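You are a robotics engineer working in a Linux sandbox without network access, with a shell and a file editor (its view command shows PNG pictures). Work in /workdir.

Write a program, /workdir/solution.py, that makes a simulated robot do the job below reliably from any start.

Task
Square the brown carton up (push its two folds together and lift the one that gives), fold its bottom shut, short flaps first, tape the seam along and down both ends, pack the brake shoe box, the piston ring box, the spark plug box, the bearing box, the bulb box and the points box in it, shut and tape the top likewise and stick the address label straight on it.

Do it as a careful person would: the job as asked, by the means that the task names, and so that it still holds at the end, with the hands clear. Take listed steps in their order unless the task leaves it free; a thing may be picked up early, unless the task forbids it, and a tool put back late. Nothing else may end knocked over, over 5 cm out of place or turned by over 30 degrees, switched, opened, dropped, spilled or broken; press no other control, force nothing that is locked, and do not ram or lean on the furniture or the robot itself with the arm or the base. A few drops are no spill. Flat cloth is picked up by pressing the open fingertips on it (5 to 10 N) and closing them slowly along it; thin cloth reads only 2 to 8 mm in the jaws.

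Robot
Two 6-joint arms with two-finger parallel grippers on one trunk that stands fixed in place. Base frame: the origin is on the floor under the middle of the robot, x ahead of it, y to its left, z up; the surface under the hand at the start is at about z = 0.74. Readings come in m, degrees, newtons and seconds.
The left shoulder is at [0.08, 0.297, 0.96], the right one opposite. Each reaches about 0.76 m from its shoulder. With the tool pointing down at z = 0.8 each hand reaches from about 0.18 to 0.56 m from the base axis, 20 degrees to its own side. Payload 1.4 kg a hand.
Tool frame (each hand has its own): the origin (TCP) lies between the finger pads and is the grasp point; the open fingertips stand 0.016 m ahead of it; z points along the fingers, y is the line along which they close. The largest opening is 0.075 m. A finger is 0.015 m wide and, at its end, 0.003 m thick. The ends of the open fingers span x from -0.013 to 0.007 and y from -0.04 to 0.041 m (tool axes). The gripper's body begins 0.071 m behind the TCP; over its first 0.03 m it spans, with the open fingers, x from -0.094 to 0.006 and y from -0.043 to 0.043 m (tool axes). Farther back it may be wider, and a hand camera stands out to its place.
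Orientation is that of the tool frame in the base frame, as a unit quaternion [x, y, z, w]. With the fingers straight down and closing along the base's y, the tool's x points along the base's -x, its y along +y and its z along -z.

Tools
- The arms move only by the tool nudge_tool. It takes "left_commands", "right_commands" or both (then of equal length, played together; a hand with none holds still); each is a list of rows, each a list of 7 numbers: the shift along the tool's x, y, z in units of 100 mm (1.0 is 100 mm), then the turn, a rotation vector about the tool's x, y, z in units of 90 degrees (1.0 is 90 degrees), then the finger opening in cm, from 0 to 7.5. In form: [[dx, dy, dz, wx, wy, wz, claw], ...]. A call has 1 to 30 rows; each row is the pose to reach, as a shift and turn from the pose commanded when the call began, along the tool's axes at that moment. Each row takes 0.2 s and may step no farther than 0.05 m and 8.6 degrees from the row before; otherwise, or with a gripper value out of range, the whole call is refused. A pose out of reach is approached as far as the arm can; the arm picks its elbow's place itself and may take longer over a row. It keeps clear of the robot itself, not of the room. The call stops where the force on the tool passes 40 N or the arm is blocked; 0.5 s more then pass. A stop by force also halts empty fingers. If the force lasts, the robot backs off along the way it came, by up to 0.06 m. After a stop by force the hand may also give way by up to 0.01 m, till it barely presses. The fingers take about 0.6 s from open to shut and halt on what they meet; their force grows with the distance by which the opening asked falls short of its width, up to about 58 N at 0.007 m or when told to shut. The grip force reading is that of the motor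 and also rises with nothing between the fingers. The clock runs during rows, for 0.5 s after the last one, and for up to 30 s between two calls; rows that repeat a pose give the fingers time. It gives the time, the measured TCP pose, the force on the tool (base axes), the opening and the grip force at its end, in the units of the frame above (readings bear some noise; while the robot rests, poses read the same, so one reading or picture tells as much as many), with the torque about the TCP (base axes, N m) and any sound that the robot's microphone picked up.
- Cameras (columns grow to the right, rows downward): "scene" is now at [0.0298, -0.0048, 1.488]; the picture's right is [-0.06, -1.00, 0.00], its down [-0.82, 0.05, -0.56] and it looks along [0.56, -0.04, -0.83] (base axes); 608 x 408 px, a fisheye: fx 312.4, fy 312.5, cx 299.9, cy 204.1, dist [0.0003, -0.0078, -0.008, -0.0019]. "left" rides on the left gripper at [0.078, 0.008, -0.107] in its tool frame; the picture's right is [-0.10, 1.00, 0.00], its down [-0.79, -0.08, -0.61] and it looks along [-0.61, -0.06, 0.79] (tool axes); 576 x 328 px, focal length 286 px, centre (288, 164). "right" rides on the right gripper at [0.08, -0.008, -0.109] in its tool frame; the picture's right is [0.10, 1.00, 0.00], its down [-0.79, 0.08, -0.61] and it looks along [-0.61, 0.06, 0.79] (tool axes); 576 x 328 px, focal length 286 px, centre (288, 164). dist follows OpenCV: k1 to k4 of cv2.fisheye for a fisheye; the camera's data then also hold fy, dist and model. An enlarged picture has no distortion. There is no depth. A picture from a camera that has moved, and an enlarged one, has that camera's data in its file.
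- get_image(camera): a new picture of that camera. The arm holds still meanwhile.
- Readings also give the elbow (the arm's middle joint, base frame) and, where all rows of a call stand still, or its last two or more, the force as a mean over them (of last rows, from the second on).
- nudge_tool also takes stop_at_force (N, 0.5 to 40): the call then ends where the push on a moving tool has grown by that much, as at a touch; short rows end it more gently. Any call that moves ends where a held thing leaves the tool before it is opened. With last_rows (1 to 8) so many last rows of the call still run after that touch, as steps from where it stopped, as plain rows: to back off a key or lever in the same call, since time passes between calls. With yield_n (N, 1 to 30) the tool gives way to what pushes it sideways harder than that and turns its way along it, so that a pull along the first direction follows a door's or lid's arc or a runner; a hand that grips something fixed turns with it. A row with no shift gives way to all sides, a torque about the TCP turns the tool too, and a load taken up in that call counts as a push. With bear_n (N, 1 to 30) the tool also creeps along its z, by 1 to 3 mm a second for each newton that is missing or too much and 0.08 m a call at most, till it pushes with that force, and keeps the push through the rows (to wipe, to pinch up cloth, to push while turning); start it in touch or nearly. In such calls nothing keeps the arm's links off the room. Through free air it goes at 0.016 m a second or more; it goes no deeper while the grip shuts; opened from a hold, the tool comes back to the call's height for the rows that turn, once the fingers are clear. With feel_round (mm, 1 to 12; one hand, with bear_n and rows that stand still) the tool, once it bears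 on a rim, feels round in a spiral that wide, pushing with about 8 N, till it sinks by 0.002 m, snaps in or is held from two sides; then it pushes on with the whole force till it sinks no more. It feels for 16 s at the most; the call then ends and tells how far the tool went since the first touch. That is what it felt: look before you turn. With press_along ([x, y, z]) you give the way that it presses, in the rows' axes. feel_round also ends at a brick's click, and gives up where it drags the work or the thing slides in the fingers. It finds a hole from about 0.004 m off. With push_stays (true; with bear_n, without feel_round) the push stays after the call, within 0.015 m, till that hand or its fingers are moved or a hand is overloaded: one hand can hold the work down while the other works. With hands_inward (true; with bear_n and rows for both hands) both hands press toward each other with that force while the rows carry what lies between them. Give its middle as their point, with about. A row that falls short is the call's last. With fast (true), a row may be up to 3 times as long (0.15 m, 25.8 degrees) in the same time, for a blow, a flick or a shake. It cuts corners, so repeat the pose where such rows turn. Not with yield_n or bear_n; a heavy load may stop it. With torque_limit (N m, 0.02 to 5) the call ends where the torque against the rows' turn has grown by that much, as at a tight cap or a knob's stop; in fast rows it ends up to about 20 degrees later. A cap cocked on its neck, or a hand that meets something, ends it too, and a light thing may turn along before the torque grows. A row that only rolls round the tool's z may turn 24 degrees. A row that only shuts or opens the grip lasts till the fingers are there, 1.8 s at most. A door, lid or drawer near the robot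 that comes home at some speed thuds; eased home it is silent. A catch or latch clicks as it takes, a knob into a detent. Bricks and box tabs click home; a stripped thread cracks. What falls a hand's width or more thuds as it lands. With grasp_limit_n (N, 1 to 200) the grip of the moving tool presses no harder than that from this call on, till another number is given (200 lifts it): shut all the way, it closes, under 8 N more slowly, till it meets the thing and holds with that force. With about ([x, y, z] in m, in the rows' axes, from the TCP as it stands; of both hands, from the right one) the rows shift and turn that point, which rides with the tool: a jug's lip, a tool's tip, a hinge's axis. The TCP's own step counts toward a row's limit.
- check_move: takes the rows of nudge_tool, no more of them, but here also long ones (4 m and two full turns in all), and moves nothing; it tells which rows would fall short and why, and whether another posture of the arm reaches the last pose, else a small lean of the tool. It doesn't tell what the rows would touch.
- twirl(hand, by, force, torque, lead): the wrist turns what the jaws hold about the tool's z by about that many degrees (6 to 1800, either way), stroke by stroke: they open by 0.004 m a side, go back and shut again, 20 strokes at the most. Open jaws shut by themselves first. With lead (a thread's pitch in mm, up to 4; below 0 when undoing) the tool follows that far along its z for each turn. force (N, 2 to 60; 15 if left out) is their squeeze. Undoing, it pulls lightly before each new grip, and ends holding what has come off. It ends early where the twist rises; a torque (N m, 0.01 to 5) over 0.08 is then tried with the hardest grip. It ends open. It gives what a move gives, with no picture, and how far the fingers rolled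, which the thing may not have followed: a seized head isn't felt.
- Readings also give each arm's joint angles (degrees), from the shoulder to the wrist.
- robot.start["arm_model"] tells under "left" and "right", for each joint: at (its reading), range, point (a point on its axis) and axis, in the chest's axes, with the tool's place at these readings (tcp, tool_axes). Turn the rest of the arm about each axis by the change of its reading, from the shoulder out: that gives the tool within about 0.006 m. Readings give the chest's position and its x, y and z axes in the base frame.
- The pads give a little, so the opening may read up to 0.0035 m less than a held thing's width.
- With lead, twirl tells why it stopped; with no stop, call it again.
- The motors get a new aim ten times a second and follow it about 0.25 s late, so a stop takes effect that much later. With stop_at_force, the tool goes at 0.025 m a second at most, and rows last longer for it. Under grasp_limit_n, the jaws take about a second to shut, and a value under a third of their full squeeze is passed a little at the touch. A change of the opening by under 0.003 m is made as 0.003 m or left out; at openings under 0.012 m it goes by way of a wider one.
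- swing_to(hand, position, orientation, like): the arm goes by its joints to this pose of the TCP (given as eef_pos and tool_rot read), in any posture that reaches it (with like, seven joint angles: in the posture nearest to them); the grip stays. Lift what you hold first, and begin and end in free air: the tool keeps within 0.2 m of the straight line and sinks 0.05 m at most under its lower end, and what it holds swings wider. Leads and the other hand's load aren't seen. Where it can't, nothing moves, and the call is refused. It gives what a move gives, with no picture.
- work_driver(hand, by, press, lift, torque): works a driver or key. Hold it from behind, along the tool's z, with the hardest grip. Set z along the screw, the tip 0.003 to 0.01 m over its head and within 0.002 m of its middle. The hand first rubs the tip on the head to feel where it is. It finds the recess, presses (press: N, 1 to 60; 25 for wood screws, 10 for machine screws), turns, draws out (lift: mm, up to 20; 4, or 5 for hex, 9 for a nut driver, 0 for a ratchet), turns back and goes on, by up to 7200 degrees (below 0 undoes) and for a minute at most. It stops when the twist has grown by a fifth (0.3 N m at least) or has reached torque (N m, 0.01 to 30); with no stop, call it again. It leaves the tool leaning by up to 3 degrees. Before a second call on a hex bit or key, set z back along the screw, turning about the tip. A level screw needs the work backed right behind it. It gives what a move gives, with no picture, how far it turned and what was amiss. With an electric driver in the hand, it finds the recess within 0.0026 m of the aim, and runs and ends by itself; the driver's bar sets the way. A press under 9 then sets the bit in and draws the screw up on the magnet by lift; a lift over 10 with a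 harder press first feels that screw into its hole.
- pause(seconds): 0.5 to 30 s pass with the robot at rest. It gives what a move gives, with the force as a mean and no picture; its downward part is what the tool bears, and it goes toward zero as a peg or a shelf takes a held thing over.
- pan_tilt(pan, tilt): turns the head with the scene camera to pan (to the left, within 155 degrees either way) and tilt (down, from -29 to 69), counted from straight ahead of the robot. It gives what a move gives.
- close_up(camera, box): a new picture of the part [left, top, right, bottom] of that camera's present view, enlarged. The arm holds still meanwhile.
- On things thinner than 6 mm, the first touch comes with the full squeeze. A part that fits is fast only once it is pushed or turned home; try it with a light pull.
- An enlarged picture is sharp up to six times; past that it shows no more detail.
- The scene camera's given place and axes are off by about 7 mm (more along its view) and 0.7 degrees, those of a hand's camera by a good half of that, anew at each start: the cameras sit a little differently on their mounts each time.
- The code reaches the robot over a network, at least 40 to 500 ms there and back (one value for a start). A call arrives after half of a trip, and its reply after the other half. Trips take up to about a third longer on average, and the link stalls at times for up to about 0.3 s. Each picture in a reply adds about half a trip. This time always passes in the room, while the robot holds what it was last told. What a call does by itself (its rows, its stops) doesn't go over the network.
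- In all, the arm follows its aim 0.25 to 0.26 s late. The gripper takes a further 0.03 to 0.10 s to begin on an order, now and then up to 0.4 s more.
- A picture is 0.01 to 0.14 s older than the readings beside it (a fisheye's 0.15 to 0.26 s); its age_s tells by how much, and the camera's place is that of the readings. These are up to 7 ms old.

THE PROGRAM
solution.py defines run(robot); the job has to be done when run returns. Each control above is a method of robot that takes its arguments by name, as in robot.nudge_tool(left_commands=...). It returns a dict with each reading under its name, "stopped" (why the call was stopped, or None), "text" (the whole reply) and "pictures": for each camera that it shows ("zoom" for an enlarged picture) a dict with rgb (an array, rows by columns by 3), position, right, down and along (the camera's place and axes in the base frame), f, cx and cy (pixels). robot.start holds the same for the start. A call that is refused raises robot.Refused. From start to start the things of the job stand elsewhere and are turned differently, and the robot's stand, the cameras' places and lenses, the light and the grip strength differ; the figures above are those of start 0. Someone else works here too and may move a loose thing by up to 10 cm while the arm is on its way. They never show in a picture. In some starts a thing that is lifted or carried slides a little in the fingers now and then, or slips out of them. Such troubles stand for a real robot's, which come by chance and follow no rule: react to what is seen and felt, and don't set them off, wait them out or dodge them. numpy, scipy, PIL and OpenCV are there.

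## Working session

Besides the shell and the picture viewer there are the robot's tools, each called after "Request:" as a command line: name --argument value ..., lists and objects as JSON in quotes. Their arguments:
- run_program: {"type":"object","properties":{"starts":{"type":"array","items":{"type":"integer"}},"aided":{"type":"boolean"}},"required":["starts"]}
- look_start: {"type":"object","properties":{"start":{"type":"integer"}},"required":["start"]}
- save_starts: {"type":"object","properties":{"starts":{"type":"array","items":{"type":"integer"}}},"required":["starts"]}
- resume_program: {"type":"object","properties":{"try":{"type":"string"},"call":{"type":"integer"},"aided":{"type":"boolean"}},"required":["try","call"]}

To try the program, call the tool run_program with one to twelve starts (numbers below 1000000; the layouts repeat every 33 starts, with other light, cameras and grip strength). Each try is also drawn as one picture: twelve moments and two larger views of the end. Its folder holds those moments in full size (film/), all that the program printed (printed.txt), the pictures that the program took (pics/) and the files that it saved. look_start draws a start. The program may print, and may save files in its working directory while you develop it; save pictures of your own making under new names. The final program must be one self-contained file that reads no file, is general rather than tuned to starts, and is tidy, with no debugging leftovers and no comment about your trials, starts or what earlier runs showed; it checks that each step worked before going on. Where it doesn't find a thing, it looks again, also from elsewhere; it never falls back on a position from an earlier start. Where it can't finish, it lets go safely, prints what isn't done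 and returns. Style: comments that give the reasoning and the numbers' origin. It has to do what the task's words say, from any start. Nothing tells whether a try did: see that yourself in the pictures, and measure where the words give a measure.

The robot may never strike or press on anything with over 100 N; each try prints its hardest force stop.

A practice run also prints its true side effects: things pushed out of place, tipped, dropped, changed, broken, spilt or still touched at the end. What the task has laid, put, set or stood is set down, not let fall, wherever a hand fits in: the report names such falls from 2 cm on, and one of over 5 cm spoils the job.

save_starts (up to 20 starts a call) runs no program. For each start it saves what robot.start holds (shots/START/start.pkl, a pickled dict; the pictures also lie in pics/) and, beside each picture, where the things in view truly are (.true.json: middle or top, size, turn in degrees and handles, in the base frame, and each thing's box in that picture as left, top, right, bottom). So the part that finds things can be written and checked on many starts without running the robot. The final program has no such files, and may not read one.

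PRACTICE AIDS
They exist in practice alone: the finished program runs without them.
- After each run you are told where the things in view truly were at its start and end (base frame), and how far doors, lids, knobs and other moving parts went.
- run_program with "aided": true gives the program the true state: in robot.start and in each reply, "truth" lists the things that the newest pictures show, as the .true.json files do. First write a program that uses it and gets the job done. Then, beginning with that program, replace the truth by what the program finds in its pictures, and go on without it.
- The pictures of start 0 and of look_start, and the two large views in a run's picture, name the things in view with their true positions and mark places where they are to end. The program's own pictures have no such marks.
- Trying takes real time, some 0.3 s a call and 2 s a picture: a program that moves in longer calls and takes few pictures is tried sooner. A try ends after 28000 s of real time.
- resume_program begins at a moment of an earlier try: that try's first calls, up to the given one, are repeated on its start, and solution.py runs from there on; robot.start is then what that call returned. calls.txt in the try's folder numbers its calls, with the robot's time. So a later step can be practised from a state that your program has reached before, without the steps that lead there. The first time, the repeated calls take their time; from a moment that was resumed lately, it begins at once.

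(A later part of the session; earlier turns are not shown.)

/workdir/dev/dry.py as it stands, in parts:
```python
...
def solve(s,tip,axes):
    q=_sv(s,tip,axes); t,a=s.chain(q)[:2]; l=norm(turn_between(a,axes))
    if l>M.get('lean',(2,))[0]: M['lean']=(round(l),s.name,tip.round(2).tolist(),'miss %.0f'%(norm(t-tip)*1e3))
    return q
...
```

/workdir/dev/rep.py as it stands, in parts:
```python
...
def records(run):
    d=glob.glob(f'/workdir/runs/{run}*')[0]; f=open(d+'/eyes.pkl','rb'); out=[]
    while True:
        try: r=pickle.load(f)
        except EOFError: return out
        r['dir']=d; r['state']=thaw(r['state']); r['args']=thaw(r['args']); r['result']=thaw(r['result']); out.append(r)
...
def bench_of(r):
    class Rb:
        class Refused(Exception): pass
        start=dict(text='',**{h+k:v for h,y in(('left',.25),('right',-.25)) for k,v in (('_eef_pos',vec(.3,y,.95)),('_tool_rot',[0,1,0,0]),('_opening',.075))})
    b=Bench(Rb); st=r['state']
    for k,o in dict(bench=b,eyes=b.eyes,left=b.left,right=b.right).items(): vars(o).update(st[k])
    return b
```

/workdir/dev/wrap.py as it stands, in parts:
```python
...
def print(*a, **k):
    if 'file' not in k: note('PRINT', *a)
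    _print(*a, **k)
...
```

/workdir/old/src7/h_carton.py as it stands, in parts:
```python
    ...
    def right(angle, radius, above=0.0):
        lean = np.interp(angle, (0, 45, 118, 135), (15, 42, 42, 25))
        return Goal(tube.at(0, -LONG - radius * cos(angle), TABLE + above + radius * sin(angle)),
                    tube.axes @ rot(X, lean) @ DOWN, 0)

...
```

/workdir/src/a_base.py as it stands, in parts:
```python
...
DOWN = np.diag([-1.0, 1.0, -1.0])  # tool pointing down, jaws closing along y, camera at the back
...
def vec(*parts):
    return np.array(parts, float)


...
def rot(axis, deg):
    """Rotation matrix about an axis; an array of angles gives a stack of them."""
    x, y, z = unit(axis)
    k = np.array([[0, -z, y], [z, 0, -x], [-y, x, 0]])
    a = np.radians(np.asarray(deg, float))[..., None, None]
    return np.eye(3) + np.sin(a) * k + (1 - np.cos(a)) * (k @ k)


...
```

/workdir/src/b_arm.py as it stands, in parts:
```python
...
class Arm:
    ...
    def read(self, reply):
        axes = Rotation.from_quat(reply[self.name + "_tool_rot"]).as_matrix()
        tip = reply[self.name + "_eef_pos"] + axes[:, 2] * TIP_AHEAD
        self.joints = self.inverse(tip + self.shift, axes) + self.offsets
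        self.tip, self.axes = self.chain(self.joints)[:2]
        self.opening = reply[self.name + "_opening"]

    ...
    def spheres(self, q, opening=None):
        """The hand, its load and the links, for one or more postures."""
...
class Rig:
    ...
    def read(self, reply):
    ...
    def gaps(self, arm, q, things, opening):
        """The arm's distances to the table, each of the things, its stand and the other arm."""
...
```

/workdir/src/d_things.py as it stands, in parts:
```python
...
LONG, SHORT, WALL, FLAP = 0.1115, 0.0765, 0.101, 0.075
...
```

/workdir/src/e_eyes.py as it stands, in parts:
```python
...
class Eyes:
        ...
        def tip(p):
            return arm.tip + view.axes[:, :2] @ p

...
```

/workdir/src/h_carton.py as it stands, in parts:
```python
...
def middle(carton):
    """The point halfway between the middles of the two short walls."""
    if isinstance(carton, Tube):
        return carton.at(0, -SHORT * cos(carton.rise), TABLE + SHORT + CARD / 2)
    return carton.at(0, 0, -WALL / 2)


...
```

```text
truly, parts that move: brown carton back bottom flap turns from 90 (shut) to 0 (open) degrees: 0 at the start, -1.1 to 90.4 on the way, 90 at the end; brown carton front bottom flap turns from 90 (shut) to 0 (open) degrees: 0 at the start, -1.4 to 90.4 on the way, 90 at the end; brown carton back wall turns from 90 (shut) to 0 (open) degrees: 178 at the start, 45 to 178 on the way, 89.8 at the end; brown carton left bottom flap turns from 90 (shut) to 0 (open) degrees: 0 at the start, 0 to 154.2 on the way, 89.7 at the end; brown carton left wall turns from 90 (shut) to 0 (open) degrees: 2 at the start, 2 to 135 on the way, 90.2 at the end; brown carton left top flap turns from 90 (shut) to 0 (open) degrees: 0 at the start, 0 to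 152.4 on the way, 90.6 at the end; brown carton back top flap turns from 90 (shut) to 0 (open) degrees: 0 at the start, -18.9 to 90.3 on the way, 90.2 at the end; brown carton front top flap turns from 90 (shut) to 0 (open) degrees: 0 at the start, -18.2 to 90.4 on the way, 90.3 at the end
the bearing box is not in the hand; trying again
a long flap has not given way; trying again
a long flap has not given way; trying again
Done.
calls 881 t 1823.4 real 1815

start 62: the program ran to its end; ended at 2187 s after 937 calls; force stops 1, the hardest at 50 N; side effects: pk gun is still touched; pk carton front bottom is still touched; picture: runs/122_start62/film.png
truly, at the start (base frame, m): brown carton middle [0.407, -0.025, 0.742], turned -91.0 degrees; brake shoe box middle [0.46, 0.313, 0.758], turned -173.0 degrees; brown carton inside top [0.362, -0.025, 0.818], turned -91.0 degrees; piston ring box middle [0.302, 0.195, 0.749], turned 46.0 degrees; spark plug box middle [0.564, 0.112, 0.753], turned 167.0 degrees; bearing box middle [0.406, 0.21, 0.751], turned -102.0 degrees; bulb box middle [0.275, 0.331, 0.759], turned 54.0 degrees; points box middle [0.611, 0.214, 0.752], turned -56.0 degrees; address label middle [0.604, -0.497, 0.815], turned -74.0 degrees; brown carton back bottom flap middle [0.317, -0.174, 0.751], turned to 0.0 degrees (shut 90.0, open 0.0); brown carton front bottom flap middle [0.318, -0.024, 0.742], turned to 0.0 degrees (shut 90.0, open 0.0); brown carton left bottom flap middle [0.322, 0.011, 0.748], turned to 0.0 degrees (shut 90.0, open 0.0); brown carton left wall middle [0.407, 0.01, 0.748], turned to 2.0 degrees (shut 90.0, open 0.0); brown carton back wall middle [0.406, -0.175, 0.751], turned to 178.0 degrees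 (shut 90.0, open 0.0); brown carton left top flap middle [0.492, 0.009, 0.748], turned to 0.0 degrees (shut 90.0, open 0.0); brown carton front top flap middle [0.496, -0.026, 0.742], turned to 0.0 degrees (shut 90.0, open 0.0)
truly, at the end (base frame, m): brown carton middle [0.247, -0.006, 0.861], turned -56.0 degrees; brake shoe box middle [0.328, 0.457, 0.758], turned -152.0 degrees; brown carton inside top [0.305, 0.033, 0.916], turned -56.0 degrees; piston ring box middle [0.414, 0.397, 0.749], turned 104.0 degrees; spark plug box middle [0.447, 0.32, 0.753], turned 177.0 degrees; bearing box middle [0.49, 0.41, 0.751], turned -167.0 degrees; bulb box middle [0.275, 0.331, 0.759], turned 54.0 degrees; points box middle [0.54, 0.336, 0.752], turned 12.0 degrees; address label middle [0.604, -0.497, 0.815], turned -74.0 degrees; red tape gun middle [0.323, -0.227, 0.91], turned -113.0 degrees; brown carton right wall middle [0.374, -0.058, 0.872], turned to 88.1 degrees (shut 90.0, open 0.0); brown carton right bottom flap middle [0.348, -0.03, 0.917], turned to 91.6 degrees (shut 90.0, open 0.0); brown carton right top flap middle [0.383, -0.052, 0.788], turned to 0.2 degrees (shut 90.0, open 0.0); brown carton front bottom flap middle [0.272, 0.011, 0.916], turned to 90.5 degrees (shut 90.0, open 0.0); brown carton front top flap middle [0.264, 0.006, 0.776], turned to 13.8 degrees (shut 90.0, open 0.0); brown carton back bottom flap middle [0.338, 0.05, 0.927], turned to 90.3 degrees (shut 90.0, open 0.0)
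truly, parts that move: brown carton back bottom flap turns from 90 (shut) to 0 (open) degrees: 0 at the start, -0.8 to 90.4 on the way, 90.3 at the end; brown carton front bottom flap turns from 90 (shut) to 0 (open) degrees: 0 at the start, -0.8 to 90.6 on the way, 90.5 at the end; brown carton left bottom flap turns from 90 (shut) to 0 (open) degrees: 0 at the start, 0 to 156 on the way, 94.5 at the end; brown carton left wall turns from 90 (shut) to 0 (open) degrees: 2 at the start, 2 to 135 on the way, 88.1 at the end; brown carton back wall turns from 90 (shut) to 0 (open) degrees: 178 at the start, 45 to 178 on the way, 91.9 at the end; brown carton left top flap turns from 90 (shut) to 0 (open) degrees: 0 at the start, 0 to 0.1 on the way, 0.1 at the end; brown carton front top flap turns from 90 (shut) to 0 (open) degrees: 0 at the start, -16.8 to 18 on the way, 13.8 at the end; brown carton back top flap turns from 90 (shut) to 0 (open) degrees: 0 at the start, -1.8 to 2.1 on the way, -1.4 at the end
the tape has not been laid in one piece; trying again
the carton has moved; trying again
the tape has not been laid in one piece; trying again
the tape has not been laid in one piece; trying again
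Stopped: the tape has not been laid in one piece. Not done: taping the bottom, laying the carton down, standing it upright, packing the boxes, folding the short top flaps, folding the long top flaps, taping the top, sticking on the label, putting the tape gun back
calls 937 t 2186.5 real 2628

start 63: the program ran to its end; ended at 1505 s after 802 calls; force stops 0; side effects: none; picture: runs/122_start63/film.png
truly, at the start (base frame, m): brown carton middle [0.392, -0.035, 0.742], turned -102.0 degrees; brake shoe box middle [0.356, 0.322, 0.758], turned 155.0 degrees; brown carton inside top [0.348, -0.026, 0.818], turned -102.0 degrees; piston ring box middle [0.642, 0.039, 0.749], turned -132.0 degrees; spark plug box middle [0.532, 0.39, 0.753], turned 157.0 degrees; bearing box middle [0.527, 0.29, 0.751], turned -106.0 degrees; bulb box middle [0.49, 0.152, 0.759], turned -166.0 degrees; points box middle [0.34, 0.217, 0.752], turned 173.0 degrees; address label middle [0.53, -0.482, 0.815], turned -90.0 degrees; brown carton back bottom flap middle [0.275, -0.164, 0.751], turned to 0.0 degrees (shut 90.0, open 0.0); brown carton back wall middle [0.362, -0.182, 0.751], turned to 178.0 degrees (shut 90.0, open 0.0); brown carton front bottom flap middle [0.305, -0.017, 0.742], turned to 0.0 degrees (shut 90.0, open 0.0); brown carton left bottom flap middle [0.316, 0.016, 0.748], turned to 0.0 degrees (shut 90.0, open 0.0); brown carton left wall middle [0.399, -0.001, 0.748], turned to 2.0 degrees (shut 90.0, open 0.0); brown carton back top flap middle [0.449, -0.2, 0.751], turned to 0.0 degrees (shut 90.0, open 0.0); brown carton front top flap middle [0.479, -0.053, 0.742], turned to 0.0 degrees (shut 90.0, open 0.0)
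truly, at the end (base frame, m): brown carton middle [0.383, 0.085, 0.792], turned 38.0 degrees; brake shoe box middle [0.46, 0.039, 0.764], turned -51.0 degrees; brown carton inside top [0.431, 0.024, 0.748], turned 38.0 degrees; piston ring box middle [0.451, 0.002, 0.814], turned 40.0 degrees; spark plug box middle [0.512, 0.061, 0.76], turned -63.0 degrees; bearing box middle [0.45, 0.006, 0.794], turned -50.0 degrees; bulb box middle [0.427, -0.003, 0.765], turned -54.0 degrees; points box middle [0.387, -0.036, 0.759], turned -46.0 degrees; address label middle [0.441, -0.001, 0.845], turned -55.0 degrees; red tape gun middle [0.488, -0.329, 0.769], turned 4.0 degrees; label feeder middle [0.556, -0.482, 0.777], turned -90.0 degrees; brown carton back top flap middle [0.459, -0.002, 0.843], turned to 90.2 degrees (shut 90.0, open 0.0); steel plate middle [0.543, 0.59, 0.753], turned -60.0 degrees; plate rest middle [0.468, 0.59, 0.746], turned -90.0 degrees; steel plate middle [0.393, 0.59, 0.753], turned -80.0 degrees; brown carton left top flap middle [0.374, -0.018, 0.839], turned to 90.6 degrees (shut 90.0, open 0.0)
truly, parts that move: brown carton back bottom flap turns from 90 (shut) to 0 (open) degrees: 0 at the start, -1.7 to 90.4 on the way, 90 at the end; brown carton back wall turns from 90 (shut) to 0 (open) degrees: 178 at the start, 45 to 178 on the way, 92.6 at the end; brown carton front bottom flap turns from 90 (shut) to 0 (open) degrees: 0 at the start, -1.8 to 90.4 on the way, 90 at the end; brown carton left bottom flap turns from 90 (shut) to 0 (open) degrees: 0 at the start, 0 to 153.3 on the way, 89.7 at the end; brown carton left wall turns from 90 (shut) to 0 (open) degrees: 2 at the start, 2 to 135 on the way, 87.4 at the end; brown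 carton back top flap turns from 90 (shut) to 0 (open) degrees: 0 at the start, -1.1 to 90.3 on the way, 90.2 at the end; brown carton front top flap turns from 90 (shut) to 0 (open) degrees: 0 at the start, -0.6 to 90.3 on the way, 90.2 at the end; brown carton left top flap turns from 90 (shut) to 0 (open) degrees: 0 at the start, 0 to 152.5 on the way, 90.6 at the end
Done.
calls 802 t 1504.3 real 1550

start 64: the program ran to its end; ended at 1779 s after 860 calls; force stops 0; side effects: none; picture: runs/122_start64/film.png
truly, at the start (base frame, m): brown carton middle [0.47, 0.075, 0.742], turned -68.0 degrees; brake shoe box middle [0.456, 0.465, 0.758], turned 174.0 degrees; brown carton inside top [0.429, 0.059, 0.818], turned -68.0 degrees; piston ring box middle [0.679, 0.439, 0.749], turned -72.0 degrees; spark plug box middle [0.572, 0.343, 0.753], turned -93.0 degrees; bearing box middle [0.46, 0.35, 0.751], turned 117.0 degrees; bulb box middle [0.618, 0.222, 0.759], turned -19.0 degrees; points box middle [0.379, 0.252, 0.752], turned -58.0 degrees; address label middle [0.664, -0.404, 0.815], turned -82.0 degrees; brown carton left bottom flap middle [0.379, 0.076, 0.748], turned to 0.0 degrees (shut 90.0, open 0.0); brown carton front bottom flap middle [0.388, 0.042, 0.742], turned to 0.0 degrees (shut 90.0, open 0.0); brown carton back bottom flap middle [0.443, -0.097, 0.751], turned to 0.0 degrees (shut 90.0, open 0.0); steel plate middle [0.443, 0.69, 0.753], turned -80.0 degrees; brown carton left wall middle [0.458, 0.108, 0.748], turned to 2.0 degrees (shut 90.0, open 0.0); brown carton back wall middle [0.526, -0.064, 0.751], turned to 178.0 degrees (shut 90.0, open 0.0); plate rest middle [0.518, 0.69, 0.746], turned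 -90.0 degrees
truly, at the end (base frame, m): brown carton middle [0.508, -0.005, 0.792], turned -117.0 degrees; brake shoe box middle [0.413, 0.005, 0.764], turned 155.0 degrees; piston ring box middle [0.411, 0.039, 0.814], turned -114.0 degrees; bearing box middle [0.41, 0.04, 0.794], turned 155.0 degrees; points box middle [0.443, 0.11, 0.759], turned -21.0 degrees; address label middle [0.451, 0.013, 0.845], turned -20.0 degrees; red tape gun middle [0.513, -0.236, 0.769], turned 3.0 degrees; brown carton right top flap middle [0.403, -0.038, 0.839], turned to 90.0 degrees (shut 90.0, open 0.0); brown carton right wall middle [0.387, -0.073, 0.792], turned to 87.9 degrees (shut 90.0, open 0.0); brown carton left top flap middle [0.472, 0.092, 0.839], turned to 90.6 degrees (shut 90.0, open 0.0); brown carton front top flap middle [0.473, 0.012, 0.843], turned to 90.3 degrees (shut 90.0, open 0.0); label feeder middle [0.69, -0.4, 0.777], turned -82.0 degrees; brown carton left wall middle [0.488, 0.127, 0.792], turned to 87.9 degrees (shut 90.0, open 0.0)
truly, parts that move: brown carton left bottom flap turns from 90 (shut) to 0 (open) degrees: 0 at the start, 0 to 153.1 on the way, 89.7 at the end; brown carton front bottom flap turns from 90 (shut) to 0 (open) degrees: 0 at the start, -2 to 90.4 on the way, 90 at the end; brown carton back bottom flap turns from 90 (shut) to 0 (open) degrees: 0 at the start, -1.7 to 90.4 on the way, 90 at the end; brown carton left wall turns from 90 (shut) to 0 (open) degrees: 2 at the start, 2 to 135 on the way, 87.9 at the end; brown carton back wall turns from 90 (shut) to 0 (open) degrees: 178 at the start, 45 to 178 on the way, 92.1 at the end; brown carton left top flap turns from 90 (shut) to 0 (open) degrees: 0 at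 the start, 0 to 152.4 on the way, 90.6 at the end; brown carton front top flap turns from 90 (shut) to 0 (open) degrees: 0 at the start, -0.6 to 90.3 on the way, 90.3 at the end; brown carton back top flap turns from 90 (shut) to 0 (open) degrees: 0 at the start, 0 to 90.4 on the way, 90.2 at the end
Done.
calls 860 t 1777.9 real 1664
```

```bash
cd /workdir; for s in 46 57 59; do echo == $s; grep -a -B3 "out of reach; trying" runs/122_start$s*/log.txt | grep -a -v TRUE | head -4 | cut -c1-420; done; grep -a "=====" runs/122_start46/log.txt | tail -7 | head -4
```

```text
== 46
440  826.1 > tumble
441  826.1 carton Tube [ 0.358  0.042  8.5   90.   ] T[0.439 0.054 0.895] y9 t180 bbf=90 fbf=90 lbf=90 rbf=90 rw=87
442  833.0    !  left hand out of reach, approached as far as the arm can: row 19 (row 19: the arm would meet the robot's body; short by 0.021 m and 2.0 degrees)
442  833.0 PRINT a pose was out of reach; trying again
== 57
786 1534.9      r [0.425 0.087 0.876] e[ 1  3 23] r62 o0.2 | T[ 0.575 -0.028  0.792] y-22 t90 bbf=90 btf=90 fbf=90 ftf=90 lbf=90 ltf=90 rbf=90 rtf=90 rw=88
787 1539.8    !  left hand out of reach, approached as far as the arm can: row 20 (row 20: the arm would meet the other arm; short by 0.006 m and 1.0 degrees)
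788 1541.5      r [0.443 0.072 0.868] e[-3 -4 -6] r2 o9.2 | T[ 0.58  -0.051  0.792] y-28 t90 bbf=90 btf=90 fbf=90 ftf=90 lbf=90 ltf=90 rbf=90 rtf=90 rw=88
788 1541.5 PRINT a pose was out of reach; trying again
== 59
183  325.1 carton Tube [ 0.325 -0.064 20.     0.   ] T[ 0.326 -0.062  0.742] y20 t0 
184  327.5    !  left hand out of reach, approached as far as the arm can: row 7 (row 7: the arm would meet the robot's body; short by 0.006 m and 1.0 degrees)
184  327.5      l [ 0.31  -0.026  0.753] e[0 0 0] r0 o0.0 r [ 0.392 -0.242  0.753] e[0 0 0] r0 o0.0 | T[ 0.326 -0.062  0.742] y20 t0 
184  327.5 PRINT a pose was out of reach; trying again
286  536.7 ===== 6 taping the bottom real 466
407  753.2 ===== 7 laying the carton down real 710
439  826.1 ===== 8 standing it upright real 774
454  851.0 ===== 8 standing it upright real 788
```

```bash
cd /workdir; sed -n '1,/^def fold_short_flaps/p' src/h_carton.py; grep -a -n "calls\|^44[0-2] " runs/122_start46/calls.txt | cut -c1-200 | head -5
```

```text
# ----------------------------------------------------------------------------------------- carton

def between(start, end, t):
    """A carton part of the way to the place of another."""
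    return replace(start, centre=lerp(start.centre, end.centre, t),
                   yaw=start.yaw + t * (end.yaw - start.yaw))


def both(bench, goal, stages):
    """Paths for both arms, from goal(side, *stage) for each stage; side is 1 for the left."""
    return {arm: [goal(arm.side, *stage) for stage in stages] for arm in bench.arms}


def drag_flat(bench, target):
    """Slide the flat carton under the fingertips of both hands."""
    start = bench.carton

    def goal(side, t, above, force=0):
        tube = between(start, target, t)
        return Goal(tube.at(0, 0.115 * side - 0.075, TABLE + 0.009 + above),
                    tube.axes @ rot(Y, -12) @ rot(X, -20 * side) @ DOWN, 0, -force * Z)

    bench.approach({arm: goal(arm.side, 0, 0.05) for arm in bench.arms})
    bench.rig.move(both(bench, goal, [(0, 0), (0, 0, 3.5), (0.5, 0, 3.5), (1, 0, 3.5)]), step=0.01)
    for arm in bench.arms:
        arm.correct([X, Y], gain=1)  # the hands lag under the table's friction
    bench.rig.move(both(bench, goal, [(1, 0, 3.5)] * 3 + [(1, 0), (1, 0.06)]), step=0.015)
    bench.rest()
    bench.see_carton(between(start, target, 1), start)


def fold_hands(tube, angle, inward=0, down=0, gap=0.0, depth=None):
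    """Both hands on the folds of a carton that has risen so far, pushing so.

    The left fingertips stand on the table at the left fold, rise off it once the wall is steep,
    and draw back as it leans out over them. The open right hand hooks the right fold: the outer
    pad lies against it, and the inner finger on the top wall. Or else the outer finger reaches
    only to a depth below the top.
    """
    away = np.interp(angle, (110, 135), (0, 1))
    height = np.interp(angle, (60, 80, 110, 135), (-0.003, 0.016, 0.016, 0.052))
    foot = Goal(tube.at(0, LONG + gap + 0.1 * away, TABLE + height),
                tube.axes @ rot(Z, 20 * away) @ rot(X, -np.interp(angle, (45, 100), (42, 58))) @ DOWN,
                0, -inward * tube.axes[:, 1])
    lean = np.interp(angle, (40, 90), (15, 25))
    axes = tube.axes @ rot(Y, -np.interp(angle, (40, 120), (0, 18))) @ rot(X, lean) @ DOWN
    depth = WIDE * sin(lean) if depth is None else depth
    under = depth * min(sin(lean) / cos(lean), cos(angle) / sin(angle))
    outer = tube.at(0, under - gap - LONG - FOLD * cos(angle),
                    TABLE + 2 * CARD + FOLD * sin(angle) - depth)
    return foot, Goal(outer + WIDE / 2 * axes[:, 1], axes, WIDE, tube.axes @ vec(0, inward, -down))


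def push_folds(bench, stages, shift=0, **options):
    """Take the hands through stages of fold_hands, shifting the carton on the way."""
    tube = bench.carton
    tubes = [replace(tube, centre=tube.centre + t * shift) for t in np.linspace(0, 1, len(stages))]
    paths = zip(*(fold_hands(tube, *stage) for tube, stage in zip(tubes, stages)))
    bench.rig.move(dict(zip(bench.arms, map(list, paths))), **options)
    bench.carton = tubes[-1]


def fold_span(bench):
    """From the right fold to the left one, as the hands feel it; the fingers give by 1 cm."""
    right = bench.right
    return bench.left.tip - right.tip + WIDE / 2 * right.axes[:, 1] + 0.01 * Y


def pushing(torque, angles, depth=None):
    """Stages for push_folds that put a torque on the creases. The push is never aimed above the
    left fold, or the light carton would tip up."""
    downs = np.interp(angles, (10, 38, 55, 90, 110, 135), (2, 3.5, 4.5, 6, 6.5, 7))
    inwards = np.clip((torque / FOLD + downs * cos(angles)) / sin(angles), 0, 18 * torque)
    return [(*stage, 0, depth) for stage in zip(angles, inwards, downs)]


def start_fold(bench, height, force):
    """Open the flat carton to 38 degrees; False if it does not give. It is a straight strut that
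    gives only to a push on the upper layer of the right fold, 9 to 12.5 mm above the table."""
    right = bench.right
    push_folds(bench, [(2, 0, 0, 0.018, 0.025)], step=0.005, hold=2)  # feel for the table
    depth = 0.025 - (right.tip[2] - right.aim.tip[2]) - height
    for _ in range(6):  # the hand's height changes as it moves in, so it is trimmed there
        push_folds(bench, [(2, 0, 0, 0.008, depth)], step=0.008, hold=1)
        push_folds(bench, [(2, 3, 0, -0.003, depth)], step=0.005, hold=2)
        flat = norm(fold_span(bench))
        if flat < 2 * LONG + FOLD - 0.008:  # the finger has slid over the fold
            return False
        if right.correct([Z]) < 0.0012:
            break
    # A hard push locks it flat, so the fold is lifted first, and its weight opens it a little.
    # The push keeps to the line between the folds, which rises 0.4 times as steeply as the wall.
    stages = [(angle, push, push * 0.4 * sin(angle - 2), -0.002, depth)
              for angle, push in ((2, 5), (12, 6), (16, force), (25, force - 1), (38, 10))]
    push_folds(bench, stages, step=0.006, hold=1)
    if norm(fold_span(bench)) < flat - 0.01:  # by 2 cm if it has opened, 5 mm if it has only tipped
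        return True
    push_folds(bench, stages[1::-1] + [(2, 3, 0, 0, depth)], step=0.01)
    return False


def raise_fold(bench, angle, depth):
    """Push the walls on to upright; gives the torque that it took, or None. The right hand is
    never aimed far ahead of the fold: if it lags, it presses down, and that stalls the carton."""
    torque = 0.65  # N m; more if the carton hangs back, less if it runs ahead
    for _ in range(12):
        aim = np.clip(angle + 14, 38, 95)
        push_folds(bench, pushing(torque, np.linspace(angle, aim, 3), depth), step=0.008, hold=1)
        across = fold_span(bench) @ bench.carton.axes[:, 1] - 2 * LONG
        angle = np.degrees(np.arccos(np.clip(across / FOLD, -0.3, 0.9)))
        torque = np.clip(torque + 0.01 * (aim - angle), 0.35, 1)
        if angle > 85:
            return torque
    return None


def lift_fold(bench, height, force):
    """Push the two folds together and lift the right one, on until the carton leans over as far
    as its creases go. They spring back by about 45 degrees; the longer they are held, the less."""
    rig, right, tube = bench.rig, bench.right, bench.carton
    flat = tube.rise < 8
    outside = (2, 0, 0, 0.012, 0.002) if flat else (tube.rise, 0, 0, 0.012)
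    bench.approach({arm: goal.moved(0.05 * Z)
                    for arm, goal in zip(bench.arms, fold_hands(tube, *outside))})
    push_folds(bench, [outside], step=0.012)
    gives = not flat or start_fold(bench, height, force)
    right.trim = np.zeros(3)
    # A fingertip that has pushed on the upper layer stays in the groove that opens along the fold.
    angle, depth = (38, CARD) if flat else (tube.rise, None)
    if torque := gives and raise_fold(bench, angle, depth):
        # Upright, it needs less room; so it is moved to where the right arm can follow it.
        place = np.minimum(squaring_place(bench).centre, bench.spot + vec(1, 0.07, 0))
        push_folds(bench, pushing(torque, (95, 100, 105, 110), depth), place - tube.centre,
                   step=0.008, hold=1)
        for arm in bench.arms:  # only past upright does the push from above go the right way
            arm.correct([tube.axes[:, 1]], gain=1)
        push_folds(bench, pushing(0.55, (110, 110, 110, 118, 126, 135)), step=0.008)
        rig.pause(5 if tube.rise < 70 else 15)
        stages = ((135, 0), (120, 0.005), (100, 0.015), (75, 0.025), (75, 0.06))
        rig.move({right: [fold_hands(bench.carton, angle, gap=gap)[1].moved(gap * Z)
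                          for angle, gap in stages]}, step=0.012)
        # Its foot slides out to the right while it leans over.
        bench.carton = replace(tube, centre=bench.carton.centre - 0.07 * Y, rise=88)
    else:
        rig.move({arm: Goal(arm.tip + 0.05 * Z, arm.aim.axes) for arm in bench.arms}, step=0.012)
    bench.rest()
    bench.see_carton(bench.carton, tube)


def square(bench):
    bench.see_carton()
    for height, force in ((0.0105, 13), (0.012, 15), (0.009, 15), (0.011, 18), (0.013, 18)):
        for _ in range(3):
            if bench.carton.rise < 14 and shifted(bench.carton, squaring_place(bench), 0.015, 6):
                drag_flat(bench, squaring_place(bench))
        if bench.carton.rise < 84:
            lift_fold(bench, height, force)
    if bench.carton.rise < 84:
        raise Trouble("the carton is not square")


def pinches(bench, arm, start, end, wall, aside):
    """How easily, and with what tool axes, a hand can push on a wall all along the way."""
    towards, tilt, roll = grid(range(-60, 61, 15), range(35, 80, 10), range(-180, 180, 20))
    ease = np.full(len(tilt), np.inf)
    for t, gap in ((0, 0.007), (0.5, 0.007), (1, 0.007), (0, 0.03), (1, 0.03)):
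        carton = between(start, end, t)
        point, normal = on_wall(carton, wall, aside)
        # The hand turns by half as much as the carton.
        axes = tilted(bearing(-normal) + towards + (0.5 - t) * (end.yaw - start.yaw) / 2, tilt, roll)
        things = bench.things(bench.carton) + carton.blocks()
        alive = ease > 0
        ease[alive] = np.minimum(ease[alive], bench.ease(arm, point + gap * normal, axes[alive],
                                                         things, 0))
        if t == 0:
            first = axes
    # Fingers that point at the wall hold by their tips; their backs are slippery.
    merit = np.minimum(ease, 1.2) + 0.7 * cos(towards) * sin(tilt) - 0.0005 * abs(roll)
    return ease[merit.argmax()], first[merit.argmax()]


def on_wall(carton, wall, aside=0.0):
    """Where fingertips touch a wall, so far anticlockwise of its middle, and its outer normal."""
    normal = carton.axes @ SIDES[wall]
    height = TABLE + SHORT if isinstance(carton, Tube) else carton.top - 0.035
    point = carton.centre + normal * ((LONG if wall % 2 else SHORT) + 0.005) + height * Z
    return point + aside * np.cross(Z, normal), normal


def plan_stroke(bench, target, aside):
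    """The next part of the way to a place that both hands can follow: where the carton gets to,
    and for each side the wall to push on and the tool axes to begin with."""
    start = bench.carton
    strokes = int(abs(target.yaw - start.yaw) / 40) + 1
    walls = (LEFT_SIDE, RIGHT_SIDE) if isinstance(start, Tube) else range(4)
    if abs(target.yaw - start.yaw) < 5:  # a heavy carton is better pushed than dragged by friction
        walls = sorted(walls, key=lambda w: -abs(on_wall(start, w)[1] @ (target.centre - start.centre)))
    best, plan = 0.3, None
    for share, wall in product(np.array([1, 0.6, 0.3]) / strokes, walls):
        if on_wall(start, wall)[1][1] > 0 and best < 0.9:
            end, sides = between(start, target, share), {1: wall, -1: (wall + 2) % 4}
            found = {arm.side: pinches(bench, arm, start, end, sides[arm.side], aside)
                     for arm in bench.arms}
            if (ease := min(found[1][0], found[-1][0])) > best:
                best, plan = ease, (end, {side: (sides[side], found[side][1]) for side in sides})
    if not plan:
        raise Trouble("the carton stands where the hands can't take it")
    return plan


def slide_stroke(bench, target):
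    """Move the carton towards a place, pinched between the fingertips of both hands."""
    rig, start = bench.rig, bench.carton
    # Packed, it takes 0.25 N m to turn, more than the fingertips' friction gives. So they then
    # push 5 cm off the walls' middles, as a couple.
    packed = 1 - len(bench.boxes()) / len(BOXES)
    couple = packed > 0.5 and abs(target.yaw - start.yaw) > 5
    aside = 0.05 * couple * np.sign(target.yaw - start.yaw)
    force = 2 if couple else 5 + 3 * packed
    end, hands = plan_stroke(bench, target, aside)

    def goal(side, t, gap, force=0):
        wall, axes = hands[side]
        point, normal = on_wall(between(start, end, t), wall, aside)
        return Goal(point + gap * normal, rot(Z, t * (end.yaw - start.yaw) / 2) @ axes, 0,
                    -force * normal)

    bench.approach({arm: goal(arm.side, 0, 0.025) for arm in bench.arms})
    rig.move(both(bench, goal, [(0, 0)] + [(t, 0, force) for t in np.linspace(0, 1, 5)]),
             step=0.008, turn=2, hold=1)
    for arm in bench.arms:  # make up for the lag in the ways in which the carton gives
        normal = on_wall(end, hands[arm.side][0])[1]
        arm.correct([np.cross(Z, normal), Z] + [normal] * int(couple), gain=0.6)
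    rig.move(both(bench, goal, [(1, 0, force)] * 3 + [(1, 0), (1, 0.03)]), step=0.012)
    bench.carton = end
    bench.rest()


def carry_by_flaps(bench, target):
    """Move the open carton by its two short flaps. The jaws set its shape as well as its place."""
    rig, start = bench.rig, bench.carton

    def pose(side, tilt, t, above, jaws=None):
        carton = between(start, target, t)
        axes = rot(Z, carton.yaw + (1 - t) * start.skew) @ rot(Y, -tilt) @ DOWN
        return Goal(carton.at(0, side * LONG, FLAP - 0.027 + above), axes, jaws)

    def ease(arm, tilt):
        poses = [pose(arm.side, tilt, *stage) for stage in product((0, 0.5, 1), (0, 0.06))]
        return min(20, *(slack(arm.inverse(p.tip, p.axes)) for p in poses)) - 0.1 * abs(tilt)

    tilts = {arm.side: max(range(-20, 60, 5), key=lambda tilt: ease(arm, tilt)) for arm in bench.arms}

    def goal(side, *stage):
        return pose(side, tilts[side], *stage)

    bench.approach({arm: goal(arm.side, 0, 0.06, 0.06) for arm in bench.arms})
    rig.move(both(bench, goal, [(0, 0)]), step=0.012)
    rig.settle(*bench.arms, within=0.002)
    rig.grip(bench.arms, 30)
    rig.move(both(bench, goal, [(t, 0.012) for t in np.linspace(0, 1, 5)]), step=0.008, turn=2, hold=1)
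    rig.settle(*bench.arms, within=0.003)
    rig.move(both(bench, goal, [(1, -0.004)]), step=0.005, hold=1)
    rig.release(bench.arms, 0.04)
    rig.move(both(bench, goal, [(1, 0.06)]), step=0.015)
    bench.carton = replace(target, skew=0)
    bench.rest()


def slide(bench, target):
    """Bring the carton to a place. Until a flap is folded in, only the friction in its creases
    keeps it square, and any push shears it; folding the flaps puts right up to 9 degrees."""
    for within in np.linspace(0.014, 0.028, 8):
        carton = bench.see_carton()
        limp = isinstance(carton, Carton) and carton.inverted and carton.flaps[1::2].max() < 40
        if not shifted(carton, target, max(within, 0.016), 5) and not (limp and abs(carton.skew) > 6):
            return
        turn = wrap(target.yaw - carton.yaw, 180)
        (carry_by_flaps if limp else slide_stroke)(bench, replace(target, yaw=carton.yaw + turn))
    raise Trouble("the carton does not go to its place")


def middle(carton):
    """The point halfway between the middles of the two short walls."""
    if isinstance(carton, Tube):
        return carton.at(0, -SHORT * cos(carton.rise), TABLE + SHORT + CARD / 2)
    return carton.at(0, 0, -WALL / 2)


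def check_turned(bench, result):
    start, bench.carton = bench.carton, result
    bench.rest()
    if type(bench.see_carton(result, start)) is not type(result):
        raise Trouble("the carton has not turned over")


def tip_up(bench, result):
    """Stand the open carton on its far end. Pinched, it would fold up; so one hand takes it by the
    uppermost flap. The fingers can't get there level: they hook the flap, tip the carton on its
    far edge until the flap lies in line with them, and only then shut and lift it."""
    rig, start, dip = bench.rig, bench.see_carton(), 35
    half = vec(WALL / 2 + FLAP, 0, SHORT + CARD / 2)

    def goal(arm, swing, along, angle, lift=0.0, jaws=None):
        tipped, t = min(angle, dip), max(0, (angle - dip) / (90 - dip))
        axes = rot(Z, lerp(start.yaw, result.yaw, t)) @ rot(Y, angle)
        on_edge = middle(start) * FLAT + start.axes[:, 0] * (half @ (1 - cos(tipped), 0, sin(tipped)))
        centre = lerp(on_edge, result.centre, t) + Z * (TABLE + lift + half @ (sin(angle), 0, cos(angle)))
        hand = rot(Y, dip - tipped) @ rot(Z, -arm.side * swing) @ frame(X, arm.side * Z)
        return Goal(centre + axes @ vec(0.03 - half[0], along, SHORT), axes @ hand, jaws)

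    def ease(hold):
        path = [goal(*hold, angle, 0.02 * (angle > 0)) for angle in (0, dip, 55, 72, 90)]
        tips, axes = vec(*(pose.tip for pose in path)), vec(*(pose.axes for pose in path))
        sides = [Block(start.at(0, side * LONG, TABLE + SHORT), start.axes, half) for side in (-1, 1)]
        return min(slack(hold[0].inverse(tips, axes)).min() / 8,
                   bench.ease(hold[0], tips[:1], axes[:1], sides, 0.04)[0])

    hold = max(product(bench.arms, range(30, 61, 5), (-0.04, -0.02, 0, 0.02)), key=ease)
    arm, hooked = hold[0], goal(*hold, 0, jaws=0.04)
    bench.approach({arm: hooked.moved(0.02 * Z - 0.05 * X)})
    for _ in range(2):
        rig.move({arm: hooked}, step=0.008, hold=1)
        arm.correct()
    rig.move({arm: [goal(*hold, t * dip, jaws=lerp(0.04, 0.014, t)) for t in np.linspace(0, 1, 6)]},
             step=0.008, hold=1)
    arm.correct()
    rig.grip([arm], 30)
    rig.move({arm: [goal(*hold, angle, 0.02) for angle in np.linspace(dip, 90, 7)]},
             step=0.008, turn=3.5, hold=1)
    rig.settle(arm)
    rig.move({arm: goal(*hold, 90, 0.002)}, step=0.005, hold=1)
    rig.release([arm], 0.03)
    rig.move({arm: goal(*hold, 90, 0.07)}, step=0.012)
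    check_turned(bench, result)


def tumble(bench, result):
    """Lift the carton, once its bottom is taped, between the fingertips of both hands, turn it a
    quarter turn away from the robot and set it down. The hands turn by only 55 degrees. They hold
    it 3 cm before its middle, so its weight turns it on; and they set it on its edge, 4 cm short
    of its place, and roll it over that."""
    rig, start = bench.rig, bench.see_carton()
    heights = vec(middle(start)[2], middle(result)[2]) - TABLE

    def goal(side, t, gap, force=0, lift=0.0):
        carried, rolled = min(t / 0.6, 1), max(0, (t - 0.6) / 0.4)
        axes = rot(Z, lerp(start.yaw, result.yaw, carried))
        height = TABLE + lift + heights @ vec(cos(90 * t), sin(90 * t))  # of its lowest edge: lift
        centre = lerp(middle(start), middle(result) - 0.04 * (1 - rolled) * X, carried)
        tip = centre * FLAT + height * Z + axes @ rot(Y, 90 * t) @ vec(-0.03, side * (LONG + gap), 0.002)
        hand = rot(Y, 55 * carried - 45) @ rot(X, -48 * side) @ DOWN @ rot(Z, -20 * side)
        return Goal(tip, axes @ hand, 0, axes @ vec(0, -side * force, force / 10))

    bench.approach({arm: goal(arm.side, 0, 0.03) for arm in bench.arms})
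    rig.move(both(bench, goal, [(0, 0.012)]), step=0.008)
    rig.settle(*bench.arms, within=0.002)
    rig.move(both(bench, goal, [(0, 0.003), (0, 0.003, 4.5)]), step=0.008, hold=2)
    stages = [(t, 0.003, 4.5, np.interp(t, (0.5, 0.7), (0.02, 0))) for t in np.linspace(0, 1, 11)]
    rig.move(both(bench, goal, stages[:5]), step=0.008, turn=3.5)
    rig.pause(2)  # until it has stopped swinging
    rig.move(both(bench, goal, stages[5:]), step=0.008, turn=3.5, hold=1)
    for arm in bench.arms:
        arm.correct([X, Z])
    rig.move(both(bench, goal, [(1, 0.003, 4.5, -0.004)]), step=0.006, hold=2)
    rig.move(both(bench, goal, [(1, 0.003), (1, 0.045, 0, 0.01)]), step=0.012)
    check_turned(bench, result)


def stand_on_top(bench):
    """From lying to standing on the edges of its top flaps."""
    if isinstance(bench.see_carton(), Tube):
        square(bench)
        place = replace(bench.carton, centre=bench.spot + vec(0.015, 0.01, 0), yaw=0)
        if shifted(bench.carton, place, 0.14, 20) or abs(bench.carton.centre - place.centre)[0] > 0.05:
            slide(bench, place)
            square(bench)
        tip_up(bench, Carton(bench.spot, SHORT_FLAPS_YAW, inverted=True))


def lay_down(bench):
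    carton = bench.see_carton()
    if isinstance(carton, Carton):
        slide(bench, replace(carton, centre=bench.spot + 0.02 * X, yaw=0))
        tumble(bench, Tube(bench.spot + 0.02 * X, 0, 90, taped=True))


def stand_upright(bench):
    if isinstance(bench.see_carton(), Tube):
        place = packing_place(bench)  # the edge that it rolls on has to come down on the table
        tumble(bench, replace(place, centre=np.maximum(place.centre, (bench.eyes.edge + 0.09) * X)))


# ------------------------------------------------------------------------------------------ flaps

# Each hand has to come at its flap from outside; these yaws of the carton leave both the reach.
SHORT_FLAPS_YAW, LONG_FLAPS_YAW = 10, 66


def on_flap(carton, side, angle, radius, axes, force=0):
    """Shut fingers on the outer face of a flap, that far from its hinge, pressing on it."""
    hinge, flap = carton.flap(side, angle)
    return Goal(hinge + flap @ vec(CARD, 0, radius), axes, 0, -force * flap[:, 0])


def fold_short_flaps(bench):
440:440 827.9 s close_up
441:441 828.2 s close_up
442:442 833.0 s nudge_tool
```

```bash
cd /workdir; for r in runs/12[12]_*; do n=$(grep -a "===== 8 " $r/log.txt | head -1 | awk '{print $1}'); [ -n "$n" ] && echo ${r:5} $(grep -a "^$((n+1)) .*carton" $r/log.txt | head -1| cut -c18-62); done | column -c 200; grep -a "^4[23][0-9] " runs/122_start46/log.txt | grep -a -v TRUE| sed -n '/tumble/,$p' | sed -E 's/ +/ /g; s/bbf.*//' | cut -c1-170
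```

```text
423 795.0 > tumble
424 795.0 carton Carton [ 0.44 0.029 4.25 -1.688 90. 90. 90. 90. ] T[0.444 0.033 0.866] y5 t90 
426 801.0 l [0.399 0.169 0.867] e[ 0 1 -1] r1 o0.0 r [ 0.42 -0.115 0.868] e[ 0 0 -1] r1 o0.0 | T[0.444 0.033 0.866] y5 t90 
427 801.0 carton Carton [ 0.439 0.029 4. -1.875 90. 90. 90. 90. ] T[0.444 0.033 0.866] y5 t90 
428 802.8 l [0.399 0.148 0.871] e[-2 -2 2] r1 o0.0 r [ 0.416 -0.095 0.871] e[-3 1 2] r1 o0.0 | T[0.444 0.033 0.866] y5 t90 
429 803.9 l [0.399 0.148 0.869] e[-1 -2 1] r1 o0.0 r [ 0.416 -0.095 0.868] e[-3 1 -1] r0 o0.0 | T[0.444 0.033 0.866] y5 t90 
430 804.9 l [0.4 0.15 0.868] e[-1 -1 -1] r0 o0.0 r [ 0.416 -0.096 0.867] e[-3 1 -2] r0 o0.0 | T[0.444 0.033 0.866] y5 t90 
431 806.0 l [0.399 0.149 0.867] e[-2 -1 -2] r0 o0.0 r [ 0.419 -0.096 0.869] e[0 0 0] r0 o0.0 | T[0.444 0.033 0.866] y5 t90 
432 807.8 l [0.399 0.141 0.868] e[-2 0 0] r1 F5 o0.0 r [ 0.416 -0.087 0.869] e[-2 1 1] r1 F5 o0.0 | T[0.444 0.031 0.866] y5 t90 
433 811.5 l [0.378 0.135 0.935] e[-2 -9 7] r2 F5 o0.0 r [ 0.385 -0.075 0.935] e[-1 10 7] r3 F5 o0.0 | T[0.436 0.057 0.895] y10 t180 
435 818.6 l [0.429 0.13 0.862] e[ -3 -15 14] r4 F5 o0.0 r [ 0.428 -0.07 0.857] e[-4 14 9] r3 F5 o0.0 | T[0.439 0.054 0.895] y9 t180 
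436 819.9 l [0.431 0.13 0.85 ] e[ -1 -14 5] r4 F5 o0.0 r [ 0.431 -0.071 0.847] e[-1 14 3] r3 F5 o0.0 | T[0.439 0.054 0.895] y9 t180 
437 821.8 l [0.436 0.185 0.853] e[ 4 -1 -5] r1 o0.0 r [ 0.435 -0.123 0.852] e[ 3 3 -6] r1 o0.0 | T[0.439 0.054 0.895] y9 t180 
439 826.1 carton Tube [ 0.358 0.041 8.5 90. ] T[0.439 0.054 0.895] y9 t180 
439 826.1 ===== 8 standing it upright real 774bash: column: command not found
```

```bash
cd /workdir/dev; cat > s_.py <<'E'
exec(open('rep.py').read())
r=[r for r in records('122_start46') if r['n']==441][0]
b=bench_of(r); start=r['result']; side=1
axes=rot(Z,start.yaw); tip=middle(start)+axes@vec(-0.03,side*(LONG+0.03),0.002)
hand=axes@rot(Y,-45)@rot(X,-48*side)@DOWN@rot(Z,-20*side)
def show(arm,tip,hand):
    q=arm.solve(tip,hand); print(tip.round(3),q.round(), b.rig.gaps(arm,q,[],0).round(3))
    s=arm.spheres(q,0); i=np.argsort(s[:,0]-s[:,3]+ (s[:,2]-s[:,3]>0.9))[:4]; print(i,s[i].round(3))
show(b.left,tip,hand)
r=[r for r in records('122_start59') if r['n']==183][0]
b=bench_of(r); tube=r['result']
show(b.left,vec(.31,-.026,.753),tube.axes@rot(Y,-12)@rot(X,-20)@DOWN)
print(b.rig.gaps(b.right,b.right.solve(vec(.392,-.242,.753),tube.axes@rot(Y,-12)@rot(X,20)@DOWN),[],0).round(3))
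E
python s_.py; grep -a -h "would meet the robot's body" ../runs/1[12]*/log.txt | cut -c1-150 | sort | uniq | wc -l; grep -l "check_move" *.py
```

```text
[0.308 0.177 0.82 ] [ -3.   9. 172. -52.  47.  26.] [ 0.075 -0.035  0.189  0.026  0.483]
[63 64 66 65] [[0.16  0.244 0.838 0.014]
 [0.187 0.253 0.863 0.007]
 [0.238 0.314 0.928 0.035]
 [0.211 0.263 0.877 0.007]]
[ 0.31  -0.026  0.753] [ 49.  31. 121.   4.  93.  66.] [ 0.011 -0.008  0.084  0.249  0.194]
[63 64 65 59] [[ 0.187 -0.012  0.859  0.014]
 [ 0.222 -0.007  0.871  0.007]
 [ 0.25   0.003  0.878  0.007]
 [ 0.26   0.039  0.839  0.   ]]
[0.011 0.111 0.346 0.16  0.2  ]
53
e7.py
wrap.py
x1.py
x3.py
```

```bash
cd /workdir; for r in runs/12[12]_*; do n=$(grep -a "===== 8 " $r/log.txt | head -1 | awk '{print $1}'); [ -n "$n" ] && echo -n ${r:14} $(grep -a "^$((n+1)) .*carton" $r/log.txt | head -1| sed -E 's/.*Tube \[([^]]*)\].*/\1/') "| "; done; echo;  grep -a "^7[78][0-9] " runs/122_start57/log.txt | grep -a -v TRUE| sed -E 's/ +/ /g; s/bbf.*//' | cut -c1-190 | tail -22
```

```text
41 0.427 0.01 0.5 98. | 42 0.424 0.01 1. 98. | 44 0.42 0.014 -0.25 97. | 47 0.423 0.028 0.25 91.5 | 48 0.427 0.017 1.25 98. | 49 0.416 0.03 -0.75 91. | 51 0.421 0.012 0.25 98. | 52 0.43 0.03 0.75 90. | 53 0.419 0.013 -1.5 97.5 | 46 0.358 0.042 8.5 90. | 53 0.42 0.012 -1.5 97.5 | 54 0.415 0.012 -0.75 97.5 | 55 0.418 0.011 -0.25 97.5 | 57 0.424 0.013 -0.25 97. | 58 0.425 0.03 0. 90. | 59 0.415 0.029 -0.25 90.5 | 60 0.421 0.014 1.75 97.5 | 61 0.421 0.03 -0.25 90.5 | 63 0.425 0.013 1.25 98. | 64 0.428 0.085 -10.75 92. | 
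770 1495.3 label [ 0.494 -0.4 0.815] y8 err [-7. 1. 0.] 0
772 1503.8 r [ 0.42 -0.41 0.816] e[0 1 1] r1 o30.0 
773 1505.7 r [ 0.452 -0.408 0.815] e[-3 -2 0] r0 o22.0 
774 1506.8 r [ 0.452 -0.408 0.814] e[-3 -1 -1] r0 o22.0 
775 1509.5 r [ 0.459 -0.405 0.822] e[5 1 7] r2 o0.4 
776 1514.2 r [ 0.357 -0.418 0.93 ] e[ 2 2 -5] r1 o0.4 
778 1519.9 label None
778 1519.9 > lay_label
779 1519.9 carton Carton [ 0.43 0.027 -23.25 2.812 90. 90. 90. 90. ] T[ 0.575 -0.028 0.792] y-22 t90 
781 1527.2 r [0.415 0.06 0.941] e[ 1 -1 3] r64 o0.4 | T[ 0.575 -0.028 0.792] y-22 t90 
782 1528.3 r [0.414 0.061 0.935] e[ 0 0 -3] r63 o0.4 | T[ 0.575 -0.028 0.792] y-22 t90 
783 1529.4 r [0.413 0.061 0.936] e[-1 0 -2] r63 o0.4 | T[ 0.575 -0.028 0.792] y-22 t90 
784 1530.5 r [0.413 0.062 0.935] e[ 0 1 -3] r64 o0.4 | T[ 0.575 -0.028 0.792] y-22 t90 
785 1530.5 carton Carton [ 0.43 0.027 -23.25 3. 90. 90. 90. 90. ] T[ 0.575 -0.028 0.792] y-22 t90 
786 1534.9 r [0.425 0.087 0.876] e[ 1 3 23] r62 o0.2 | T[ 0.575 -0.028 0.792] y-22 t90 
787 1539.8 ! left hand out of reach, approached as far as the arm can: row 20 (row 20: the arm would meet the other arm; short by 0.006 m and 1.0 degrees)
788 1541.5 r [0.443 0.072 0.868] e[-3 -4 -6] r2 o9.2 | T[ 0.58 -0.051 0.792] y-28 t90 
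788 1541.5 PRINT a pose was out of reach; trying again
789 1542.5 ! right hand out of reach, approached as far as the arm can: row 1 (row 1: the arm would meet the other arm; short by 0.008 m and 2.0 degrees)
789 1542.5 l [0.336 0.09 0.86 ] e[0 0 0] r0 o0.0 r [0.441 0.07 0.864] e[0 0 0] r0 o9.4 | T[ 0.58 -0.051 0.792] y-28 t90 
```

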